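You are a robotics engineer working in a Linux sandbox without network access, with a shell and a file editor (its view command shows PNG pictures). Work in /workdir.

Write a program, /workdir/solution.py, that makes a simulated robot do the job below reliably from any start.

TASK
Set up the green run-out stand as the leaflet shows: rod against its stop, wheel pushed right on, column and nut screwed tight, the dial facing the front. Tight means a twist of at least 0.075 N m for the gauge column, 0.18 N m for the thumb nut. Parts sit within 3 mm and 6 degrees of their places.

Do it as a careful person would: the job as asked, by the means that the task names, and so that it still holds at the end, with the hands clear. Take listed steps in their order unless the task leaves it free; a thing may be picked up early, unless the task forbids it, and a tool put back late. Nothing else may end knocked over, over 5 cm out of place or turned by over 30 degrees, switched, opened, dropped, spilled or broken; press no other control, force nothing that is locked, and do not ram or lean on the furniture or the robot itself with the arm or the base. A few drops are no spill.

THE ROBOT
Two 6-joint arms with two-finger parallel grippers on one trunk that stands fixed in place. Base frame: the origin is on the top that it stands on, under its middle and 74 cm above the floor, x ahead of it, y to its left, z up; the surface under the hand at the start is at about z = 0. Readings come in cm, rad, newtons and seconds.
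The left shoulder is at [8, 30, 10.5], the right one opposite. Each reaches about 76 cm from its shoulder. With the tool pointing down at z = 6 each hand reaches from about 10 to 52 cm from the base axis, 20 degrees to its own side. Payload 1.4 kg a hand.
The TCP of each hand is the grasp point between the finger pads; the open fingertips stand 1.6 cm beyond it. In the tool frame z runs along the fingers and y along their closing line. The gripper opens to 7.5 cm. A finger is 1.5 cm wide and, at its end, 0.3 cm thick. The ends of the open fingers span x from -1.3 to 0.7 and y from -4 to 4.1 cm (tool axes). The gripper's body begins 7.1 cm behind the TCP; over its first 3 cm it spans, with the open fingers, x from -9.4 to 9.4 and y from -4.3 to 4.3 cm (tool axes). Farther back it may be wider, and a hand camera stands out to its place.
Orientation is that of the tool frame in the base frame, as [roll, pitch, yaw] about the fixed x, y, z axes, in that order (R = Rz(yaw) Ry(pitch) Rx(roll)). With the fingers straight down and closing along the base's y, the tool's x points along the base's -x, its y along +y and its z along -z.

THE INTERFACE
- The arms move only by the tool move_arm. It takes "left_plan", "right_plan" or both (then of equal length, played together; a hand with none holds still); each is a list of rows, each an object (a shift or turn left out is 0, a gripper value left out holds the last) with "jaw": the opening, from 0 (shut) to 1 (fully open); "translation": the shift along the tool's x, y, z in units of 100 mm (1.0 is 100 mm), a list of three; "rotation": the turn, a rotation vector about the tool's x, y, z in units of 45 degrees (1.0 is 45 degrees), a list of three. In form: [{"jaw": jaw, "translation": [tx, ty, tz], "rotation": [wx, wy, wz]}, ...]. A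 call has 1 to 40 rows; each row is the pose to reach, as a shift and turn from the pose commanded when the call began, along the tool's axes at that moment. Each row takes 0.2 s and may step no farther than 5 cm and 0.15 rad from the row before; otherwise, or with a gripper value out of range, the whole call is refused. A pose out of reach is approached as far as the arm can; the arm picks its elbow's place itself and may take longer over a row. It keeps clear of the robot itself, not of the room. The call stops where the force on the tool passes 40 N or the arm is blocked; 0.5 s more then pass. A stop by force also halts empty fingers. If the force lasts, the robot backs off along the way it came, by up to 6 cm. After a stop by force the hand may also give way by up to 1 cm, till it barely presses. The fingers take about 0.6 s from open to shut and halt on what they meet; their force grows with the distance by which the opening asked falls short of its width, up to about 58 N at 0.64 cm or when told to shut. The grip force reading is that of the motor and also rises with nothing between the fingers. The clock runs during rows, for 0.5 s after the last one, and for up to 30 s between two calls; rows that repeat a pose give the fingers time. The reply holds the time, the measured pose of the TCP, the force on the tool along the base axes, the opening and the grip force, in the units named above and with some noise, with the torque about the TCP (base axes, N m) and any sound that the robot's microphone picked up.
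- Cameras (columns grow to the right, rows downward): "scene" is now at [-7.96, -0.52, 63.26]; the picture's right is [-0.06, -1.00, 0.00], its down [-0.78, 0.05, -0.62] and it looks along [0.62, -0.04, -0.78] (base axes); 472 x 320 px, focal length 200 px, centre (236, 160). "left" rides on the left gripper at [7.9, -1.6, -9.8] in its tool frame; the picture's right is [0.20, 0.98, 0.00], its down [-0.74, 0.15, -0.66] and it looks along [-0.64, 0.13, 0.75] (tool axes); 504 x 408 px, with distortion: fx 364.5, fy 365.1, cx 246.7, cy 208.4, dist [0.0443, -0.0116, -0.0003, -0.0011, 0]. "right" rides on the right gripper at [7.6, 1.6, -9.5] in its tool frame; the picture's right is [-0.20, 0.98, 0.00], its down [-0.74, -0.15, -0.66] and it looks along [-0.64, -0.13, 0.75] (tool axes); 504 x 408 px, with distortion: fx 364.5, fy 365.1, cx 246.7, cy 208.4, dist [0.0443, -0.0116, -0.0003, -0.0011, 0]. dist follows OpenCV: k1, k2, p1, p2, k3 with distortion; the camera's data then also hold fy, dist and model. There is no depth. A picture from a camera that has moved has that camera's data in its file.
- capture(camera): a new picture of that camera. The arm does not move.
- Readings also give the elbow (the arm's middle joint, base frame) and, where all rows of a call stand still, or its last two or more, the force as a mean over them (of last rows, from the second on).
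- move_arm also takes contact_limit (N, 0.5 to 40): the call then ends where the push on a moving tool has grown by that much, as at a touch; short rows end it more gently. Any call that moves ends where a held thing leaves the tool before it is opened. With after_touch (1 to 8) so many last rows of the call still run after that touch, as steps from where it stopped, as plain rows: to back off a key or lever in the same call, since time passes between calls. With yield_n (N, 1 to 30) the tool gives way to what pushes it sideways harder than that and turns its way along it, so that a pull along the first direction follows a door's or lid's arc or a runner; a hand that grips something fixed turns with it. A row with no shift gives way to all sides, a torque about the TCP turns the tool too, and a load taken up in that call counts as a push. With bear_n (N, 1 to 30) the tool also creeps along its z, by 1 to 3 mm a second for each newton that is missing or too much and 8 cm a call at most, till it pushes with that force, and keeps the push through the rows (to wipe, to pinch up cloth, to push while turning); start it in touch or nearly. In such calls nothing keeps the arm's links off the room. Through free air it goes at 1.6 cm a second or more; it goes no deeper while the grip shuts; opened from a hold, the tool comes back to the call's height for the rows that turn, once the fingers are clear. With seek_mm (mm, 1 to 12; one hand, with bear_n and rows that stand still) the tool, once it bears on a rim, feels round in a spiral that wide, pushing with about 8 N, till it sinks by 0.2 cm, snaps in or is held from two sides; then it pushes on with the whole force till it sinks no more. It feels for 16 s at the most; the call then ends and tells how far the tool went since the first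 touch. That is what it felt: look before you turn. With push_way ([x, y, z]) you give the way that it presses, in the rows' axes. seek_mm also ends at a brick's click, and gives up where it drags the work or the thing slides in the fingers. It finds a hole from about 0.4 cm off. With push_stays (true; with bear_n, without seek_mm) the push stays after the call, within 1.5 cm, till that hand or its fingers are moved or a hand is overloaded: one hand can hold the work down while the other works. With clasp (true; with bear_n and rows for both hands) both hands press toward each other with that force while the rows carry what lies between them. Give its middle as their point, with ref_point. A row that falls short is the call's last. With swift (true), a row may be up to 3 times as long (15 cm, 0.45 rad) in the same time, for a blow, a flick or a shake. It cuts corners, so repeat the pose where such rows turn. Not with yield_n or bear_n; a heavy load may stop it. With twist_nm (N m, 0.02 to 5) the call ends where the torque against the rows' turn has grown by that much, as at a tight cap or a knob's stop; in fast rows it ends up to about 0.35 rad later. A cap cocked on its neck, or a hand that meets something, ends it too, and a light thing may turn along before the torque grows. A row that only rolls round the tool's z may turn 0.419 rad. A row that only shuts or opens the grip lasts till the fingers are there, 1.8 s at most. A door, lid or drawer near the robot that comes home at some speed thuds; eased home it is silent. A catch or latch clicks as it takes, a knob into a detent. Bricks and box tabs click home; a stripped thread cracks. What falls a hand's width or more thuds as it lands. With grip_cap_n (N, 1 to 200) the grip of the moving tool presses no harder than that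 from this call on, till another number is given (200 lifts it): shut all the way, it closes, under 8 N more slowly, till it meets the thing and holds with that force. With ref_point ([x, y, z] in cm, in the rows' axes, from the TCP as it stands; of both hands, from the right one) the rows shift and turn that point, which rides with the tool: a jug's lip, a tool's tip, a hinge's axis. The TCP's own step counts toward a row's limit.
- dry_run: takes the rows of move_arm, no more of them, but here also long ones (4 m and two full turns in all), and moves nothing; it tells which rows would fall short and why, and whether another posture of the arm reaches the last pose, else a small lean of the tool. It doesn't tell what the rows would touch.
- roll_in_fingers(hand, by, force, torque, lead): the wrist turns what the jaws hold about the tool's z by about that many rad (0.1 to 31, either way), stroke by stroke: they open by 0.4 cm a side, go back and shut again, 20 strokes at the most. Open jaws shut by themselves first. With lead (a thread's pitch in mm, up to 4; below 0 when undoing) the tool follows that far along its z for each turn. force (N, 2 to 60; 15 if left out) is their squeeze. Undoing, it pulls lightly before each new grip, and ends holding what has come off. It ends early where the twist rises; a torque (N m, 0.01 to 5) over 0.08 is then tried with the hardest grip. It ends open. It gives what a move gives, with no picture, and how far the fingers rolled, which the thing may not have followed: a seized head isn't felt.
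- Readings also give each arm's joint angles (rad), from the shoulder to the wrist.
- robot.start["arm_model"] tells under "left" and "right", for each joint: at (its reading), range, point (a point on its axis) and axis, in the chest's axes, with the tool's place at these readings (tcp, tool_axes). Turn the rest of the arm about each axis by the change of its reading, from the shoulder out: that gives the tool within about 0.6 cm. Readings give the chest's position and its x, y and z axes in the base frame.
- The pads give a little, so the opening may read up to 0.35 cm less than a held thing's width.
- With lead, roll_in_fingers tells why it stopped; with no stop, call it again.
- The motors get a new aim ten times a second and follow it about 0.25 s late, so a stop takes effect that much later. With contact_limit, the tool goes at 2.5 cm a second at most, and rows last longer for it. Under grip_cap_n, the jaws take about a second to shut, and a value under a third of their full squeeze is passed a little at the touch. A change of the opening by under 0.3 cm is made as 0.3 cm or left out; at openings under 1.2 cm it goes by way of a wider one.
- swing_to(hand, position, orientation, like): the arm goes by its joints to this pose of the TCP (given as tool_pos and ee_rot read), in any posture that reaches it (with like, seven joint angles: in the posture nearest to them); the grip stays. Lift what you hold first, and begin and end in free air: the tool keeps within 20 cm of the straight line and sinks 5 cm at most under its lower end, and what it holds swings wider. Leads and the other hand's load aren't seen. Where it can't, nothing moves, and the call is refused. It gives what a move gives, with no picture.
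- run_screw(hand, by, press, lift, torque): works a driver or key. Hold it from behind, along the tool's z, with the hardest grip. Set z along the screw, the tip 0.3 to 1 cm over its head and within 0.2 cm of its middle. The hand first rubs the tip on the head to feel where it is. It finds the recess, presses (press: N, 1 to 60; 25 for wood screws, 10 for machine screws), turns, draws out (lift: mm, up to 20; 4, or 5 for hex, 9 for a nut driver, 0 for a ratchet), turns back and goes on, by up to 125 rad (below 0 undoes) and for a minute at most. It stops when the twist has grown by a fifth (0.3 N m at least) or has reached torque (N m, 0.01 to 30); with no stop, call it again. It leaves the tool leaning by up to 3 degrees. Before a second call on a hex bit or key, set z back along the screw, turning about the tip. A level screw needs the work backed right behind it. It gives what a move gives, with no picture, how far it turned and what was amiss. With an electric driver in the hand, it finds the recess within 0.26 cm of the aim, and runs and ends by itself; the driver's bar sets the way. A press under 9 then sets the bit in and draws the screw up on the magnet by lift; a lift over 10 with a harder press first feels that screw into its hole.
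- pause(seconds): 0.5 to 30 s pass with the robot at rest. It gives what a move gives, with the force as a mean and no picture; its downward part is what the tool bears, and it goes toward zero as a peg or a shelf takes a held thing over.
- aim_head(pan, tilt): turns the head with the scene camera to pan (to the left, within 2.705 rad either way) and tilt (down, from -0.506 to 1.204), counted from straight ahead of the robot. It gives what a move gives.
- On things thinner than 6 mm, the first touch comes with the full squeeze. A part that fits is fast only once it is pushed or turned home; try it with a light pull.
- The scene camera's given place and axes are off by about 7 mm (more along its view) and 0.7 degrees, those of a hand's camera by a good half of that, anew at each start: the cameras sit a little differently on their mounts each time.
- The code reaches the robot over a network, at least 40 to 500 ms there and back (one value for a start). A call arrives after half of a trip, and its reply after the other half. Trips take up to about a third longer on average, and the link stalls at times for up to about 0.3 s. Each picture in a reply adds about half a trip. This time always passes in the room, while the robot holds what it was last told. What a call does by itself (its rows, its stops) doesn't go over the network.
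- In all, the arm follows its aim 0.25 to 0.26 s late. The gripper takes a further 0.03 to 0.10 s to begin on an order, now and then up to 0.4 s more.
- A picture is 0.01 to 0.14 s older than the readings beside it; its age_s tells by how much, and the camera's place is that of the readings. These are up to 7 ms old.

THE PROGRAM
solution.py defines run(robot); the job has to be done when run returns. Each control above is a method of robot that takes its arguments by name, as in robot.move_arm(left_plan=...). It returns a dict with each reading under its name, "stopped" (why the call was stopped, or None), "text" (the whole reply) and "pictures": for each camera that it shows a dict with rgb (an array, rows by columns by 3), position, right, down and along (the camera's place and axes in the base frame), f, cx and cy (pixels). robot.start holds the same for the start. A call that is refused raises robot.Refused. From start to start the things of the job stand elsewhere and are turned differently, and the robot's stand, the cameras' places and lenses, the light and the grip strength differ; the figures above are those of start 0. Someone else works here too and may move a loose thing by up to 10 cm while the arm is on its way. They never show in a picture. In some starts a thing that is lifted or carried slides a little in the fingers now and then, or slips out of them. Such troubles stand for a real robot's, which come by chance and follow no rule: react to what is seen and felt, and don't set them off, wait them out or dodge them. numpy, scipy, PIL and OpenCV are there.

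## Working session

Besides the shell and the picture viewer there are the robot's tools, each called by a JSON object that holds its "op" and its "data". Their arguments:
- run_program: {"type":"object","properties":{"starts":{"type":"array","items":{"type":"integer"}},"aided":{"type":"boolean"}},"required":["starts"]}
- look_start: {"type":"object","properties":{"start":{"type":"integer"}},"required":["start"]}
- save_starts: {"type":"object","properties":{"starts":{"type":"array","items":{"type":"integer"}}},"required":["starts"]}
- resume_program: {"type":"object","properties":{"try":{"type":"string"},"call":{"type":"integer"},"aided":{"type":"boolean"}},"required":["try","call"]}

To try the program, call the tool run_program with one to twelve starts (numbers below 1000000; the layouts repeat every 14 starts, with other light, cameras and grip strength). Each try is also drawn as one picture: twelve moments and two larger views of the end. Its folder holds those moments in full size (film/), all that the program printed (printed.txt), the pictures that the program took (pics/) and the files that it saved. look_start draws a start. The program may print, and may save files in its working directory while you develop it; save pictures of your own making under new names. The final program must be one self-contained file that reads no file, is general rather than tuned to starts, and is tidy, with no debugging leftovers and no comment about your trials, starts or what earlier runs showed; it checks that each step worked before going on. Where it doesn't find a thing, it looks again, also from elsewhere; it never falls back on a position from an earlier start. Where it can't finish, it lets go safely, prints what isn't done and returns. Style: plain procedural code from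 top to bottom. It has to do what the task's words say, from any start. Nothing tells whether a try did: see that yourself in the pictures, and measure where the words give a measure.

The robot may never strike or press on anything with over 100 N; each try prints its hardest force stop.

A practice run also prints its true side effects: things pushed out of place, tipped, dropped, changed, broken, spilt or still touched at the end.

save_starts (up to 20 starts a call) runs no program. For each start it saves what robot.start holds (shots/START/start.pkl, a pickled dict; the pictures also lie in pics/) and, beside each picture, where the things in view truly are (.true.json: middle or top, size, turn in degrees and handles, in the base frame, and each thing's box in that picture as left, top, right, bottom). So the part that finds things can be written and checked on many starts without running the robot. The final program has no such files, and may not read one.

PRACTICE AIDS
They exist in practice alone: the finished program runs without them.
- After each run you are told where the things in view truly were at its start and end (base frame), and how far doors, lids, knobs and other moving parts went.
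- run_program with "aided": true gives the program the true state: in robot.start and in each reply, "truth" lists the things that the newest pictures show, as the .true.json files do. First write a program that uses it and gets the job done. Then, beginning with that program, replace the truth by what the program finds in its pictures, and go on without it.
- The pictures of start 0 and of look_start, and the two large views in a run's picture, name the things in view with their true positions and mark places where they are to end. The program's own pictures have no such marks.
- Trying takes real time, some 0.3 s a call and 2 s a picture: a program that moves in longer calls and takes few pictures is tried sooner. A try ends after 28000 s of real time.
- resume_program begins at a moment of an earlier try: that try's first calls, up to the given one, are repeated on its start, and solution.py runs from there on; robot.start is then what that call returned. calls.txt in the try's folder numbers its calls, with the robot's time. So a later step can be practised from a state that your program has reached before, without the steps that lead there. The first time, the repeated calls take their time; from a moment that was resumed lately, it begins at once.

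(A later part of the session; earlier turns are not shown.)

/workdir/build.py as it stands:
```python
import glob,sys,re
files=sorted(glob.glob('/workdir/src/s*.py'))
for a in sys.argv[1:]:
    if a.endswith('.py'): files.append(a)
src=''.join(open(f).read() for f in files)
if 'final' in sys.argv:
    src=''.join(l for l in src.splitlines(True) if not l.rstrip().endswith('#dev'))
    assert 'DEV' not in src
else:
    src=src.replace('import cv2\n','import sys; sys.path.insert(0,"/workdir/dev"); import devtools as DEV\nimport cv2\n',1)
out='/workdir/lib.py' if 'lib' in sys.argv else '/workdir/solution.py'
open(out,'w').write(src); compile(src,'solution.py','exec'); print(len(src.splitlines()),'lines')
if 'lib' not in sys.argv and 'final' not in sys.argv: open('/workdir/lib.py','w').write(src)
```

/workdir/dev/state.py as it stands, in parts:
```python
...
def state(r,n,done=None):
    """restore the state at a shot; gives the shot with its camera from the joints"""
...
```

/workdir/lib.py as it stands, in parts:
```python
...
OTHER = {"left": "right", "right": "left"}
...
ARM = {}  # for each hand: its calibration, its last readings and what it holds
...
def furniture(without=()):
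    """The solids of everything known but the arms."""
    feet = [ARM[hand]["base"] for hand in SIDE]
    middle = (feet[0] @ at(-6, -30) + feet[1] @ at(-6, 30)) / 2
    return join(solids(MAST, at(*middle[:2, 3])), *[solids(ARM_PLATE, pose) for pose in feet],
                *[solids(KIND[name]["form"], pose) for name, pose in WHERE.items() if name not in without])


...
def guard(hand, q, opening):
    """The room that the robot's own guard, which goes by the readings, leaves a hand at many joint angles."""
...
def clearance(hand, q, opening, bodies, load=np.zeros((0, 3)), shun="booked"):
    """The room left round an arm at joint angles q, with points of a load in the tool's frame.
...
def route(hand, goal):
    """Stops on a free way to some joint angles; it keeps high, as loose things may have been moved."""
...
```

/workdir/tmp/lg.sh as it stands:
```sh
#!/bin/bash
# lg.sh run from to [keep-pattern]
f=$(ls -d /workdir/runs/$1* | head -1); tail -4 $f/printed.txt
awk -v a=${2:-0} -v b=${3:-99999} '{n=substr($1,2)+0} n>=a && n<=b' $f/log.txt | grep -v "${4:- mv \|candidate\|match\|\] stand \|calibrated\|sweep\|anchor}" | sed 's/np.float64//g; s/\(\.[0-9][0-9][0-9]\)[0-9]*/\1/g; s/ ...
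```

View /workdir/tmp/a.png

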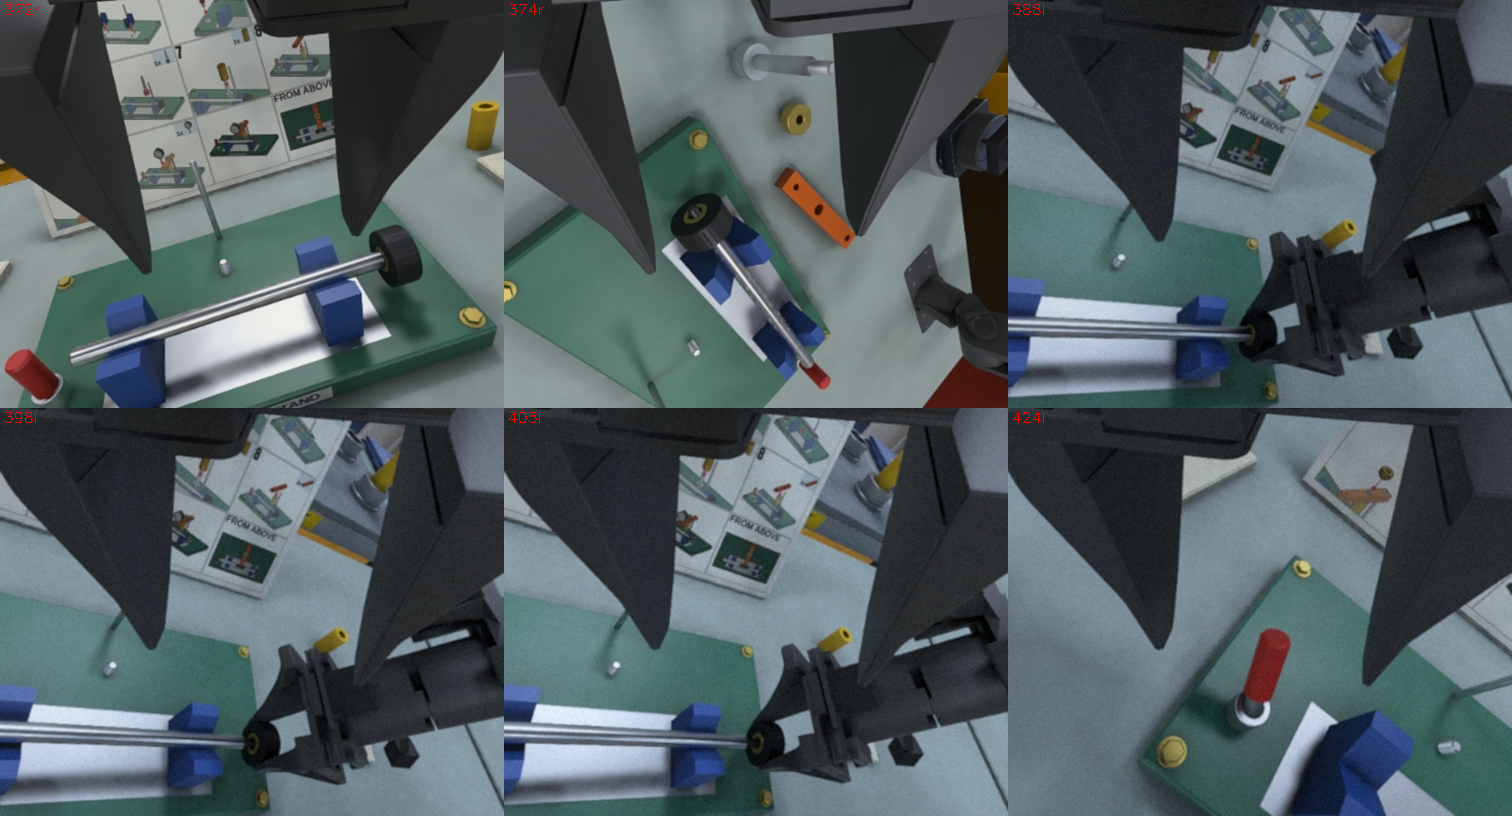

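```bash
cd /workdir && ls runs | tail -12 && W=190 tmp/lg.sh 044_start37 386 425 | head -120
```

```text
038_start23
039_start24
039_start25
039_start26
039_start27
039_start28
039_start37
040_start37
041_start37
042_start37
043_start37
044_start37
Trying again: no hand can get at the rod.
Trying again: no hand can get at the rod.
Trying again: the rod could not be moved where it should go.
the wheel could not be moved where it should go
[388 1079s] measure wheel 0.495 [-0.046 -0.012 0.003 0.001 -0.035 0. ]
[388 1079s] measure wheel 0.51 [ 0.03 -0.008 -0.162 -0.001 0.025 -0.003]
[388 1079s] measure wheel 0.501 [ 0.034 -0.002 -0.165 0.003 0.033 -0. ]
[388 1079s] measure wheel 0.51 [ 0.032 -0.005 -0.163 -0.003 0.029 0.003]
[388 1079s] measure wheel 0.49 [-0.043 -0.021 0.003 -0.002 -0.038 0.009]
[388 1079s] measure wheel 0.502 [ 0.037 -0.002 -0.169 0. 0.024 0.003]
[388 1079s] held wheel [ 0.032 -12.045 5.843 -1.231 1.207 1.199]
[393 1088s] lower 3.079 3.504 [ 0.105 -3.503 -0.05 ] [-0.006 -0.001 -0.006]
[394 1090s] lower 2.577 3.337 [ 0.072 -3.336 -0.127] [-0.018 -0.001 -0.006]
[394 1090s] inserted wheel 0 3.337
[398 1093s] measure wheel 0.549 [-0.006 -0.002 0.008 0.002 -0. 0.003]
[398 1093s] measure wheel 0.554 [-0.032 -0.008 0.031 0.003 -0.003 0.005]
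[398 1093s] measure wheel 0.545 [-0.088 -0.022 0.084 -0.006 -0.015 -0. ]
[398 1093s] measure wheel 0.525 [-0.016 0.004 0.025 0.002 0.019 -0.002]
[398 1093s] measure wheel 0.537 [-0.046 -0.016 0.125 0.001 -0.079 -0.001]
[398 1093s] measure wheel 0.553 [-0.039 -0.007 0.012 0.001 -0.033 0.007]
[398 1093s] held wheel [ -0.037 -13.39 5.666 -1.205 1.188 1.2 ]
[399 1096s] lower 3.031 3.337 [-0.112 -3.337 -0.091] [-0.013 0.004 -0.003]
[400 1098s] lower 2.613 3.307 [-0.124 -3.306 -0.094] [-0.012 0.008 -0.005]
[401 1100s] lower 2.209 3.085 [-0.121 -3.085 -0.065] [-0.015 0.012 -0.01 ]
[401 1100s] inserted wheel 1 3.085
[405 1102s] measure wheel 0.563 [ 0.04 0.007 -0.04 0.001 0.004 0.003]
[405 1102s] measure wheel 0.569 [ 0.034 0.003 -0.033 -0.002 0.001 0.004]
[405 1102s] measure wheel 0.582 [-0.016 -0.005 0.02 0.011 0.004 0.004]
[405 1102s] measure wheel 0.562 [-0.006 -0.001 0.081 0. -0.071 0.002]
[405 1102s] measure wheel 0.56 [ 0.039 0.004 -0.038 -0.002 0.006 0.003]
[405 1102s] measure wheel 0.554 [ 0.049 0.01 -0.049 -0.004 0.002 0.006]
[405 1102s] held wheel [ 0.055 -13.58 5.556 -1.211 1.198 1.195]
[406 1106s] lower 3.127 3.559 [-0.092 -3.559 -0.075] [-0.003 -0.003 -0.007]
[407 1107s] lower 2.597 3.061 [-0.121 -3.061 -0.044] [-0.005 -0.003 -0.001]
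[408 1109s] lower 2.247 2.776 [-0.121 -2.776 -0.043] [-0.004 -0.002 -0. ]
[409 1110s] lower 2.217 2.766 [-0.101 -2.766 -0.035] [-0.005 0.001 -0.003]
[410 1112s] lower 2.187 2.672 [-0.017 -2.673 0.041] [-0.003 0.006 -0.001]
[411 1114s] lower 2.157 2.642 [-0.027 -2.642 0.041] [-0.003 0.007 0.001]
[412 1115s] lower 1.807 2.369 [-0.051 -2.37 0.045] [-0.004 0.004 -0.003]
[413 1117s] lower 1.457 2.074 [-0.069 -2.075 0.047] [-0.004 0.003 -0.003]
[414 1118s] lower 1.107 1.873 [-0.066 -1.873 0.037] [-0.005 0.006 -0.009]
[414 1118s] inserted wheel 2 1.873
[415 1122s] press 1.5 1.876 [-0.04 -1.877 0.083] [ 0.002 -0.005 0.005] [-0.002 0. 0.002 -0.002 -0.003 -0.007]
[416 1125s] press 3.25 1.812 [-0.095 -1.813 0.071] [ 0.012 -0.002 0.005] [-0.002 0.003 0.001 -0.003 -0.002 -0.004]
[417 1129s] press 5.292 0.997 [-0.145 -0.999 0.183] [ 0.034 -0.002 0.016] [ 0.001 0.007 -0.002 -0.003 0.004 0.001]
[418 1132s] press 7.674 -0.472 [-0.239 0.47 0.223] [0.045 0.004 0.022] [ 0.011 0.012 -0.007 -0.004 0.023 0.017]
```

```bash
cd /workdir && cat dev/devtools.py | head -150; ls runs/044_start37 | head; sed -n 410,426p runs/044_start37/calls.txt | cut -c1-200
```

```text
import sys, os, pickle, time, numpy as np, cv2
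np.set_printoptions(precision=3,suppress=True,linewidth=200)
G={}; S=dict(calls=0,t=0,pics=0,truth={},log=None)
SHORT={'dowelled vee block':'vee','end stop':'stop','test rod':'rod','turning wheel':'wheel','height sleeve':'sleeve','gauge arm':'arm','dial gauge':'dial','gauge column':'column','thumb nut':'nut','cradle board':'cradle','gauge board':'board','leaflet':'leaflet'}
def base(ARM):
    l,r=(ARM[h]['foot'][:3,3] for h in ('left','right')); y=l-r; y[2]=0; y/=np.linalg.norm(y); x=np.cross(y,[0,0,1]); B=np.eye(4); B[:3,0]=x; B[:3,1]=y; B[:2,3]=((l+r)/2-6*x)[:2]; return B
def true_box(t,B):
    a=np.radians(t['yaw']); M=np.eye(4); M[:2,:2]=[[np.cos(a),-np.sin(a)],[np.sin(a),np.cos(a)]]; M[:3,3]=t['centre']; return B@M
def say(*a):
    print(f"[{S['calls']} {S['t']:.0f}s cpu{time.process_time():.0f}]",*[round(float(x),3) if isinstance(x,(float,np.floating)) else x for x in a],file=S['log'] or sys.stdout,flush=True)
class Proxy:
    def __init__(s,r): s._r=r; s.start=r.start; s.Refused=r.Refused; note(r.start)
    def __getattr__(s,k):
        f=getattr(s._r,k)
        def call(**kw):
            r=f(**kw); S['calls']+=1; note(r); return r
        return call
def note(r):
    S['t']=r.get('time',S['t']); S['reply']={k:v for k,v in r.items() if k!='pictures'}
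    vees=[]
    for t in r.get('truth') or []:
        k=SHORT.get(t['name'],t['name'])
        if k=='vee': vees.append(t)
        else: S['truth'][k]=t
    d=lambda t,k: np.linalg.norm(np.subtract(t['centre'],S['truth'][k]['centre'])) if k in S['truth'] else 8
    if len(vees)==2: S['truth']['vee'],S['truth']['vee2']=vees
    elif vees: S['truth'][min(('vee','vee2'),key=lambda k:d(vees[0],k))]=vees[0]
    if r.get('truth'): S['now']=r['truth']
def start(robot,g):
    G.update(g); S['log']=open('log.txt','w'); return Proxy(robot)
def shot(s):
    S['pics']+=1; s['n']=S['calls']; s['truth']=S.get('now')
    os.makedirs('shots',exist_ok=True)
    pickle.dump(({k:v for k,v in s.items() if k!='images'},dict(G['WHERE']),slim(),list(G.get('DONE',[]))),open(f"shots/{S['calls']:04d}.pkl",'wb'))
def slim(): return {h:{k:v for k,v in a.items() if k not in('views','shot')} for h,a in G['ARM'].items()}
def moved(h,path,r):
    A=G['ARM'][h]; t=G['tool'](h); m=G['untwist'](G['inv'](t)@G['tool_at'](h,path[-1])); extra=[l for l in r['text'].split('\n') if not l.startswith(('time','left_','right_','chest','head','left joints','right joints'))]
    say(' mv',h[0],len(path),t[:3,3].round(2),'lag',(t[:3,:3]@m[:3]).round(2),(t[:3,:3]@m[3:]),'F',A['force'],'T',A['torque'],'w',A['opening'],r[h+'_gripper_force'],r['stopped'] or '',*extra)
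def keep(tag,**kw):
    for s in kw.get('shots',[]): s['images']={}
    for a in G['ARM'].values():
        if 'shot' in a: a['shot']['images']={}
    pickle.dump(dict(kw,DONE=G.get('DONE'),TIGHT=G.get('TIGHT'),ARM=G['ARM'],WHERE=G['WHERE'],calls=S['calls'],truth=S['truth']),open(tag+'.pkl','wb')); say('kept',tag)

def load(path):
    D=pickle.load(open('/workdir/runs/'+path+'.pkl','rb')); G['ARM'].update(D['ARM']); [a.setdefault(k,[]) for k in ('booked','failed') for a in G['ARM'].values()]; [G['set_errors'](h,a['errors']) for h,a in G['ARM'].items()]; G['WHERE'].clear(); G['WHERE'].update(D['WHERE']); S['calls']=D['calls']; G['DONE'][:]=D.get('DONE') or []; G['TIGHT'][:]=D.get('TIGHT') or []; [a.setdefault('close',bool(a['holds'])) for a in G['ARM'].values()]; [G['ARM'][s['hand']].setdefault('shot',s) for s in D.get('shots',[])]; S['truth']=dict(D['truth'],**S['truth']); tables(path); return D
def tables(path):
    import glob
    first=[pickle.load(open(f,'rb'))[0] for f in sorted(glob.glob('/workdir/runs/'+path.split('/')[0]+'/shots/*.pkl'))[:6]]
    for h,a in G['ARM'].items():
        if 'table' not in a: a['table']=G['table_colour']([x for x in first if x['hand']==h])
calls.txt
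film
film.png
log.txt
pics
printed.txt
shots
solution.py
410 1112.1 s move_arm
411 1113.7 s move_arm
412 1115.3 s move_arm
413 1116.9 s move_arm
414 1118.4 s move_arm
415 1121.9 s move_arm
416 1125.3 s move_arm
417 1128.7 s move_arm
418 1132.2 s move_arm
419 1134.3 s move_arm
420 1136.3 s move_arm
421 1139.0 s move_arm
422 1143.3 s move_arm
423 1147.2 s move_arm
424 1147.7 s capture
425 1152.7 s move_arm
426 1153.3 s capture
```

```bash
cd /workdir && grep -nE '^\[(41[2-9]|42[0-4]) ' runs/044_start37/log.txt | cut -c1-420 | grep -v measure
```

```text
251:[412 1115s cpu35]  mv r 3 [ -0.05 -12.76   6.22] lag [ 0.35  0.55 -0.12] [ 0.017 -0.007  0.009] F [-0.8 -2.7  4.1] T [-0.01  0.    0.04] w 3.89 59.7 
252:[412 1115s cpu35] lower 1.807 2.369 [-0.051 -2.37   0.045] [-0.004  0.004 -0.003]
253:[413 1117s cpu35]  mv r 3 [ -0.07 -12.46   6.22] lag [ 0.37  0.6  -0.11] [ 0.017 -0.006  0.01 ] F [ 0.6 -3.1  5.1] T [0.03 0.02 0.02] w 3.89 60.1 
254:[413 1117s cpu35] lower 1.457 2.074 [-0.069 -2.075  0.047] [-0.004  0.003 -0.003]
255:[414 1118s cpu35]  mv r 3 [ -0.07 -12.26   6.22] lag [ 0.36  0.75 -0.1 ] [ 0.018 -0.008  0.015] F [-1.8 -3.9  5.2] T [ 0.17 -0.08  0.06] w 3.89 59.7 
256:[414 1118s cpu35] lower 1.107 1.873 [-0.066 -1.873  0.037] [-0.005  0.006 -0.009]
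257:[414 1118s cpu35] inserted wheel 2 1.873
258:[415 1122s cpu35]  mv r 12 [ -0.04 -12.27   6.26] lag [0.09 0.55 0.07] [0.025 0.    0.009] F [-0.5 -0.2  4.8] T [-0.06 -0.03 -0.03] w 3.89 60.4 
259:[415 1122s cpu35] press 1.5 1.876 [-0.04  -1.877  0.083] [ 0.002 -0.005  0.005] [-0.002  0.     0.002 -0.002 -0.003 -0.007]
260:[416 1125s cpu35]  mv r 12 [ -0.09 -12.21   6.24] lag [0.18 1.13 0.28] [ 0.043 -0.002  0.018] F [ 0.4 -3.1  4.4] T [ 0.02 -0.04  0.02] w 3.89 59.6 
261:[416 1125s cpu35] press 3.25 1.812 [-0.095 -1.813  0.071] [ 0.012 -0.002  0.005] [-0.002  0.003  0.001 -0.003 -0.002 -0.004]
262:[417 1129s cpu35]  mv r 12 [ -0.14 -11.41   6.34] lag [0.27 1.14 0.44] [ 0.049 -0.003  0.018] F [ 0.1 -1.4  2.7] T [-0.15  0.08 -0.03] w 3.89 60.3 
263:[417 1129s cpu35] press 5.292 0.997 [-0.145 -0.999  0.183] [ 0.034 -0.002  0.016] [ 0.001  0.007 -0.002 -0.003  0.004  0.001]
264:[418 1132s cpu35]  mv r 12 [-0.22 -9.94  6.37] lag [0.41 1.38 0.71] [ 0.059 -0.011  0.02 ] F [ 0.5 -4.6  0.5] T [ 0.03 -0.03  0.02] w 3.89 59.4 
265:[418 1132s cpu35] press 7.674 -0.472 [-0.239  0.47   0.223] [0.045 0.004 0.022] [ 0.011  0.012 -0.007 -0.004  0.023  0.017]
266:[419 1134s cpu35]  mv r 5 [ -0.14 -10.16   6.33] lag [-0.08  0.21  0.04] [0.002 0.006 0.006] F [0.5 0.9 3.5] T [-0.16 -0.01 -0.09] w 3.89 59.9 
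267:[420 1136s cpu35]  mv r 4 [ -0.58 -10.34   5.9 ] lag [0.36 0.4  0.47] [ 0.017 -0.013  0.006] F [ 0.2  0.1 -0.3] T [ 0.04 -0.05 -0.01] w 5.4 0.0 
268:[421 1139s cpu35]  mv r 8 [ -0.37 -12.48   9.78] lag [0.23 0.01 0.31] [ 0.007 -0.014 -0.005] F [ 4.6 -0.4  2. ] T [0.   0.08 0.05] w 5.4 0.1 
269:[422 1143s cpu35]  mv r 17 [  0.31 -26.99  31.31] lag [0.14 0.23 0.02] [-0.001  0.007  0.003] F [-0.8 -0.4 -0.5] T [ 0.01  0.02 -0.01] w 5.4 0.0 
270:[423 1147s cpu36]  mv l 11 [-0.94 16.33 11.76] lag [-0.03  0.17  0.09] [ 0.003 -0.008  0.005] F [ 0.6 -0.6  1.4] T [ 0.01  0.03 -0.01] w 7.48 0.0 
271:[424 1147s cpu36] anchor left [ 0.001 -0.139 -0.036 -0.    -0.001  0.003] [175  57   0   0] [211  74   0  27]
```

```bash
cd /workdir && for r in runs/039_*; do echo $r $(tail -1 $r/calls.txt) $(grep -c trouble $r/log.txt) $(tail -1 $r/log.txt | cut -c1-30); done; grep -h -B4 -A1 "no free way" runs/039_*/log.txt | grep -v ' mv ' | cut -c1-220
```

```text
runs/039_start24 851 1857.9 s move_arm 2 [851 1858s cpu325] mv l 26 [
runs/039_start25 909 1994.9 s move_arm 2 [909 1995s cpu281] mv r 7 [
runs/039_start26 1909 3540.5 s move_arm 7 [1909 3540s cpu305] mv r 18 [
runs/039_start27 797 1611.7 s move_arm 2 [797 1612s cpu232] mv r 14 [
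runs/039_start28 800 1908.8 s move_arm 0 [800 1909s cpu267] mv r 13 [
runs/039_start37 682 1615.8 s move_arm 0 [682 1616s cpu262] mv r 17 [
[457 1042s cpu225] look sleeve 0.895 [-22.276 -18.636  -0.058   0.003   0.003  -0.046] (np.float64(0.0823742619429592), np.float64(0.012959631842704608))
[457 1042s cpu225] in place? sleeve 34.989 0.004
[457 1042s cpu228] plan sleeve False [] 2.437 right [-22.44  -18.91    2.509   1.356  -2.479   0.239] False
[457 1042s cpu229] no route right [ 1.457 -0.027  2.182  1.29   1.432  0.362]
[457 1042s cpu229] trouble the right arm finds no free way
--
[1898 3489s cpu280] in place? dial 0.261 0.085
[1898 3489s cpu280] plan dial False [] 0.701 left [-0.37  -0.203 13.787 -0.046  2.819 -0.104] False
[1899 3494s cpu281] no route left [ 0.084 -0.263  1.829  1.272  1.522  0.175]
[1899 3494s cpu281] trouble the left arm finds no free way
[1899 3494s cpu282] no route left [ 0.584 -0.428  1.963  1.418  2.184  1.874]
--
[1903 3511s cpu291] in place? dial 0.245 0.049
[1903 3511s cpu291] plan dial False [] 1.107 left [-0.353 -0.11  13.811  0.104  2.614  0.501] False
[1904 3517s cpu292] no route left [ 0.536 -0.28   1.918  1.255  2.107  0.435]
[1904 3517s cpu292] trouble the left arm finds no free way
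[1904 3517s cpu294] no route left [ 0.124 -0.369  1.833  1.34   1.68   0.946]
--
[471 996s cpu178] look arm 0.807 [-19.708  -8.837  -0.122  -0.005  -0.005   0.809] (np.float64(0.3105480015407539), np.float64(0.016967366615932605))
[471 996s cpu178] in place? arm 29.661 0.809
[471 996s cpu178] plan arm False [] 3.868 right [-20.709  -9.881   1.922  -1.108   2.587   0.195] False
[471 996s cpu179] no route right [ 1.586 -0.605  2.464  0.954  1.758  0.762]
[471 996s cpu179] trouble the right arm finds no free way
[471 996s cpu180] no route right [ 0.609 -0.521  2.232  1.416  1.093  0.421]
```

```bash
cd /workdir && cat src/s1_frames.py | head -60; cat src/s7_find.py
```

```text
"""Set up the run-out stand as its leaflet shows.

The hand cameras find the stand, and the stand then serves as the target that
calibrates both arms. Every part is found by matching its edges, picked up, measured
in the hand, steered onto its seat under both cameras and checked there.

Lengths are in cm. Poses are 4 x 4 matrices in the stand's frame: the origin is on
the table under the middle of the steel plate, x runs to the back, y to the left.
"""
import cv2
import numpy as np
from scipy.spatial import ConvexHull
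from scipy.spatial.transform import Rotation

cv2.setNumThreads(1)
X, Y, Z = np.eye(3)
SAME = np.eye(4)
SIDE = {"left": 1.0, "right": -1.0}
OTHER = {"left": "right", "right": "left"}
RANDOM = np.random.default_rng(0)


class Trouble(Exception):
    """A step did not go as planned."""


# ---------------------------------------------------------------- poses

def frame(axes=np.eye(3), place=(0, 0, 0)):
    axes, place = np.asarray(axes, float), np.asarray(place, float)
    pose = np.zeros(np.broadcast_shapes(axes.shape[:-2], place.shape[:-1]) + (4, 4))
    pose[..., :3, :3], pose[..., :3, 3], pose[..., 3, 3] = axes, place, 1
    return pose


def at(x, y, z=0):
    return frame(place=np.stack(np.broadcast_arrays(x, y, z), -1))


def turn(axis, angle):
    """The turn about a unit axis, for one angle or many."""
    angle = np.asarray(angle, float)[..., None, None]
    x, y, z = axis
    cross = np.array([[0, -z, y], [z, 0, -x], [-y, x, 0]])
    return frame(np.eye(3) + np.sin(angle) * cross + (1 - np.cos(angle)) * (cross @ cross))


def inv(pose):
    axes = np.swapaxes(pose[..., :3, :3], -1, -2)
    return frame(axes, -(axes @ pose[..., :3, 3:])[..., 0])


def apply(pose, points):
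    points = np.asarray(points)
    place = pose[..., None, :3, 3] if pose.ndim > 2 and points.ndim > 1 else pose[..., :3, 3]
    return points @ np.swapaxes(pose[..., :3, :3], -1, -2) + place


def twist(step):
    """The pose that shifts by step[:3] and turns by the rotation vector step[3:]."""
# ---------------------------------------------------------------- finding things

def uncovered(shot, without, border):
    """A small image that is 1 where a shot looks at the table past the robot and all known things but some."""
    height, width = shot["rgb"].shape[:2]
    v, u = grid(np.arange(3, height, 6), np.arange(3, width, 6)).T
    ways = np.c_[(u - shot["cx"]) / shot["f"], (v - shot["cy"]) / shot["fy"], 1 + 0 * u] @ shot["camera"][:3, :3].T
    eye = shot["camera"][:3, 3]
    free = ~hidden(screens(shot, without), eye, eye + ways * (eye[2] / np.maximum(-ways[:, 2:], 0.2)))
    return cv2.erode(free.reshape(-1, len(range(3, width, 6))).astype(np.float32), np.ones((2 * border + 1,) * 2))


def candidates(name, shots, near, reach):
    """The likeliest places, within reach of a place, of a thing's middle: where all views show its colour."""
    thing = KIND[name]
    xs, ys = (np.arange(max(centre - reach, -limit), min(centre + reach, limit), 0.6) for centre, limit in zip(near, (42, 60)))
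    heights = np.unique([round(apply(rest, thing["middle"])[2] + base) for rest in thing["rests"] for base in (0, 2)])
    points = grid(heights, xs, ys)[:, [1, 2, 0]].reshape(-1, len(ys), 3).astype(np.float32)
    flat = ("unknown", name) + (() if thing["colour"] in ("clutter", "pale", "green") else ("stand", "cradle", "board", "arm"))
    votes, voters = np.zeros((2,) + points.shape[:2], np.float32)
    for shot in shots:
        local = apply(inv(shot["camera"]).astype(np.float32), points)
        pixels = project(shot, local)
        weight = sample(uncovered(shot, flat, 2 if thing["colour"] == "clutter" else 1), (pixels - 3) / 6) * framed(shot, local) * np.minimum(35 / length(local), 1) ** 3
        votes += weight * sample(coloured(shot, thing["colour"]), pixels)
        voters += weight
    size = {"cradle": 4, "board": 4, "dial": 2, "wheel": 2}.get(name, 1)
    surround = cv2.GaussianBlur(votes / (voters + 0.01), (0, 0), 8 * size) / (cv2.GaussianBlur(1.0 * (voters > 0), (0, 0), 8 * size) + 0.01)
    heat = votes / (voters + 0.4) * (gaps(furniture((name, "unknown")), points, 0) > (1 if thing["colour"] == "clutter" else -0.3))
    heat = (cv2.GaussianBlur(heat, (0, 0), size) * (1 - 1.8 * surround)).reshape(len(heights), -1)
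    points = points.reshape(len(heights), -1, 3)[heat.argmax(0), np.arange(heat.shape[1])]
    heat = heat.max(0)
    DEV.S["heat"] = heat.reshape(len(xs), -1), voters[:len(xs)]  #dev
    while heat.max() > 0.08:
        best = points[heat.argmax()]
        DEV.say("  candidate", name, best, heat.max())  #dev
        yield best
        heat = heat * (length((points - best)[:, :2]) > 6 * thing["step"])


def best_views(name, shots, points, most):
    """The few shots that show some points best and from different sides, each with the solids in its way."""
    offers = []
    for shot in shots:
        way = shot["camera"][:3, 3] - points.mean(0)
        if framed(shot, apply(inv(shot["camera"]), points)).mean() > 0.3 and length(way) < 70:
            bodies = screens(shot, (name, "unknown"))
            offers.append([in_sight(shot, points, bodies).mean() ** 2 / (length(way) + 10), unit(way), shot, bodies])
    views = []
    while offers and len(views) < most:
        offers.sort(key=lambda offer: offer[0])
        worth, way, shot, bodies = offers.pop()
        if worth < 0.001:
            break
        views.append((shot, bodies))
        for offer in offers:
            offer[0] *= min(0.5 + length(offer[1] - way), 1)
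    return views


def match(name, views, poses, blur):
    """How well a thing's edges match some views, at each of many poses close to the first."""
    form = KIND[name]["form"]
    scores, counts = zip(*[agreement(shot, form, inv(shot["camera"]) @ poses, bodies, blur) for shot, bodies in views])
    return np.dot(counts, scores) / (sum(counts) + 0.15 * len(form["points"]))


def likeness(name, views, pose, summed=False):
    """How well a thing at a pose explains some views by its edges and colours: on average, or summed over the edges."""
    thing, scores, counts, matches = KIND[name], [], [], []
    for shot, bodies in views:
        local = inv(shot["camera"]) @ pose
        score, count = agreement(shot, thing["form"], at(*grid([0, -0.07, 0.07], [0, -0.07, 0.07]).T) @ local, bodies)
        scores.append(score.max())
        counts.append(count)
        for colour, points, way in thing["skin"]:
            seen = in_sight(shot, apply(pose, points), bodies) & ((inv(local)[:3, 3] - points) @ way >= 0)
            matches += list(sample(coloured(shot, colour), project(shot, apply(local, points))[None])[0, seen])
    edge = np.dot(scores, counts) - 0.15 * sum(counts) if summed else np.dot(scores, counts) / (sum(counts) + 0.15 * len(thing["form"]["points"]))
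    hull = apply(pose, thing["hull"])
    edge *= 1 - np.clip(-0.6 - hull[:, 2].min(), 0, 2) / 4 - np.clip(-0.3 - gaps(STAND_OUTLINE, hull, 0).min(), 0, 0.5)
    return edge * min(1, 0.2 + (np.mean(matches) if matches else 0.8))


def refine(name, views, pose, spread=0.4, level=False):
    """Fit a resting thing's pose to some views: first by trying many small moves, then on the nearest edges.

    With level, its height and its lean stay as they are.
    """
    thing = KIND[name]
    give = np.array([1, thing["wobble"], thing["wobble"]]) * (1e-4 if level else 1)
    points = apply(pose, thing["hull"])
    centre = at(*points.mean(0))
    along = np.linalg.svd(points[:, :2] - centre[:2, 3], full_matrices=False)[2][0]
    radius = length(points[:, :2] - centre[:2, 3]).max()
    for size, blur in ((spread, 2), (0.2, 1), (0.08, 1)):
        steps = RANDOM.normal(0, size, (500, 6)) * (1, 1, *give * (0.3, 1, 1), min(1 / radius, 0.3))
        steps[:250] *= 0.2
        steps[:250, :2] += np.outer(RANDOM.uniform(-1, 1, 250), along) * size * radius * (not level)
        steps[0] = 0
        poses = centre @ twist(steps) @ inv(centre) @ pose
        pose = poses[(match(name, views, poses, blur) - (0.15 if level else 0.01) * length(steps[:, :3])).argmax()]

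    def moved(x):
        return centre @ twist(x) @ inv(centre) @ pose

    terms = [(shot, thing["form"], lambda x, seen=inv(shot["camera"]): seen @ moved(x), bodies) for shot, bodies in views]
    shift = 0.04 if level else 0.3
    return moved(fit(terms, [shift, shift, *give * (0.2, 1, 1), 0.1], (5, 3, 2) if thing["wobble"] > 0.1 else (3, 2))[0])


def guesses(name, views, place):
    """The poses of a thing with its middle near a place whose edges match best, lying in any of its ways."""
    thing, found = KIND[name], []
    step = thing["step"]
    beside = gaps(furniture((name, "unknown")), place[None] * (1, 1, 0) + Z, 0)[0] < 2
    raised = name == "dial" or (beside and name not in FIXTURES)
    cells = step * np.array([0, -1, 1, -2, 2, -3, 3, -4, 4])
    shifts = at(*grid(cells, cells, [2.2, 1.1, 0] if raised else [0]).T)
    for rest in thing["rests"]:
        rest = at(*-apply(rest, thing["middle"])[:2]) @ rest
        yaws = around(int(2 * np.pi * np.percentile(length(apply(rest, thing["hull"])[:, :2]), 70) / (1.6 * step)))
        if length(apply(rest, thing["hull"]).std(0)[:2] @ [[1], [-1]]) < 0.03 and abs(rest[2, 2]) > 0.99:
            yaws = yaws[:1]
        for yaw in yaws[np.cos(yaws) > (0.9 if name == "leaflet" else -2)]:
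            poses = shifts @ at(*place[:2]) @ turn(Z, yaw) @ rest
            scores = match(name, views, poses, round(5 * step))
            found.append((scores.max(), poses[scores.argmax()]))
    return [pose for _, pose in sorted(found, key=lambda each: -each[0])[:4]]


def identify(name, shots, poses, spread=0.4):
    """The best fit of a thing from some rough poses, and its likeness."""
    thing = KIND[name]
    views = best_views(name, shots, apply(poses[0], thing["hull"][::len(thing["hull"]) // 40 + 1]), 5)
    if not views:
        return 0, poses[0]
    poses = [refine(name, views, pose, spread) for pose in poses]
    pose = max(poses, key=lambda pose: likeness(name, views, pose))
    for _ in range(2 if len(thing["twins"]) else 0):
        twins = sorted(pose @ np.array(thing["twins"]), key=lambda twin: -likeness(name, views, twin, True))[:2]
        pose = max([pose] + [refine(name, views, twin) for twin in twins], key=lambda pose: likeness(name, views, pose, True))
    return likeness(name, views, pose), pose


def detect(name, shots, near=(0, 0), reach=100, most=8):
    """The best match of a thing in some shots, and its likeness."""
    holder, seat = HOMES.get(name, (None, None))
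    best = identify(name, shots, [WHERE[holder] @ seat]) if holder in WHERE else (0, None)
    for _, place in zip(range(most), candidates(name, shots, near, reach)):
        if best[0] > KIND[name]["sure"]:
            break
        views = best_views(name, shots, place + 1.5 * BALL_SIDES * (1, 1, 0.3) + 0.5 * Z, 4)
        if views:
            found = identify(name, shots, guesses(name, views, place))
            DEV.say("   match", found[0], untwist(found[1]))  #dev
            best = max(best, found, key=lambda each: each[0])
    return best
```

```bash
cd /workdir && export OMP_NUM_THREADS=1 OPENBLAS_NUM_THREADS=1; grep -l "no free way" runs/039_*/log.txt; cat dev/state.py; python build.py lib; cat > tmp/nr.py <<'E'
import sys; sys.path[:0]=['/workdir','/workdir/dev']
from state import *
import lib as L, numpy as np
for run,n,hand,goal in [('039_start24',457,'right',[1.457,-0.027,2.182,1.29,1.432,0.362]),('039_start25',457,'right',[1.457,-0.027,2.182,1.29,1.432,0.362]),('039_start26',1898,'left',[0.084,-0.263,1.829,1.272,1.522,0.175]),('039_start27',471,'right',[1.586,-0.605,2.464,0.954,1.758,0.762])]:
    try: state(run,n)
    except Exception as e: print(run,e); continue
    a=L.ARM[hand]; goal=np.array(goal); b=L.furniture()
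    print(run,n,'q',a['q'],'open',a['opening'],'other',L.ARM[L.OTHER[hand]]['q'])
    for op in (a['opening'],4): print('  ends',L.clearance(hand,[a['q'],goal],op,b,shun='arm'),L.clearance(hand,[a['q'],goal],op,b,shun='foot'),L.guard(hand,np.array([a['q'],goal]),op))
    print('  route',L.route(hand,goal) is not None)
E
python tmp/nr.py
```

```text
runs/039_start24/log.txt
runs/039_start26/log.txt
runs/039_start27/log.txt
import sys,pickle,glob,numpy as np
sys.path.insert(0,'/workdir'); sys.path.insert(0,'/workdir/dev'); import lib as S, devtools as DEV
from lib import *
DEV.G.update(vars(S))
def rundir(r): return glob.glob(f'/workdir/runs/{r}*')[0]
def state(r,n,done=None):
    """restore the state at a shot; gives the shot with its camera from the joints"""
    d=pickle.load(open(f'{rundir(r)}/shots/{n:04d}.pkl','rb')); s,W,A=d[:3]; s['images']={}; ARM.update(A); WHERE.clear(); WHERE.update(W)
    for a in ARM.values(): a['shot']=s; a.setdefault('views',[]); a.setdefault('failed',[])
    s.pop('colours',0)
    if 'table' not in ARM['left']:
        first=[pickle.load(open(f,'rb'))[0] for f in sorted(glob.glob(rundir(r)+'/shots/*.pkl'))[:6]]
        for h,a in ARM.items(): a['table']=table_colour([x for x in first if x['hand']==h])
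    DONE[:]=d[3] if len(d)>3 else list(PART)[:done or 0]
    return s
2125 lines
039_start24 457 q [ 1.969 -0.626  2.247  1.37   1.745  0.775] open 7.48 other [-0.01  -0.364  1.471  1.284  1.556 -0.006]
  ends [2.011 0.747] [2.011 0.747] [2.225 0.747]
  ends [3.    0.731] [3.    0.731] [3.    1.582]
  route True
039_start25 [Errno 2] No such file or directory: '/workdir/runs/039_start25/shots/0457.pkl'
039_start26 1898 q [ 0.175 -0.055  1.754  1.531  1.9    1.803] open 3.35 other [0.535 0.282 1.386 0.938 0.47  0.958]
  ends [0.678 0.518] [0.678 0.518] [3. 3.]
  ends [1.003 0.676] [1.003 0.676] [3. 3.]
  route False
039_start27 471 q [ 1.389 -0.705  2.214  1.342  1.443 -0.705] open 7.47 other [ 0.007 -0.356  1.459  1.298  1.576 -0.006]
  ends [2.235 1.932] [2.235 1.932] [2.235 1.932]
  ends [2.235 2.578] [2.235 2.578] [2.235 2.578]
  route True
```

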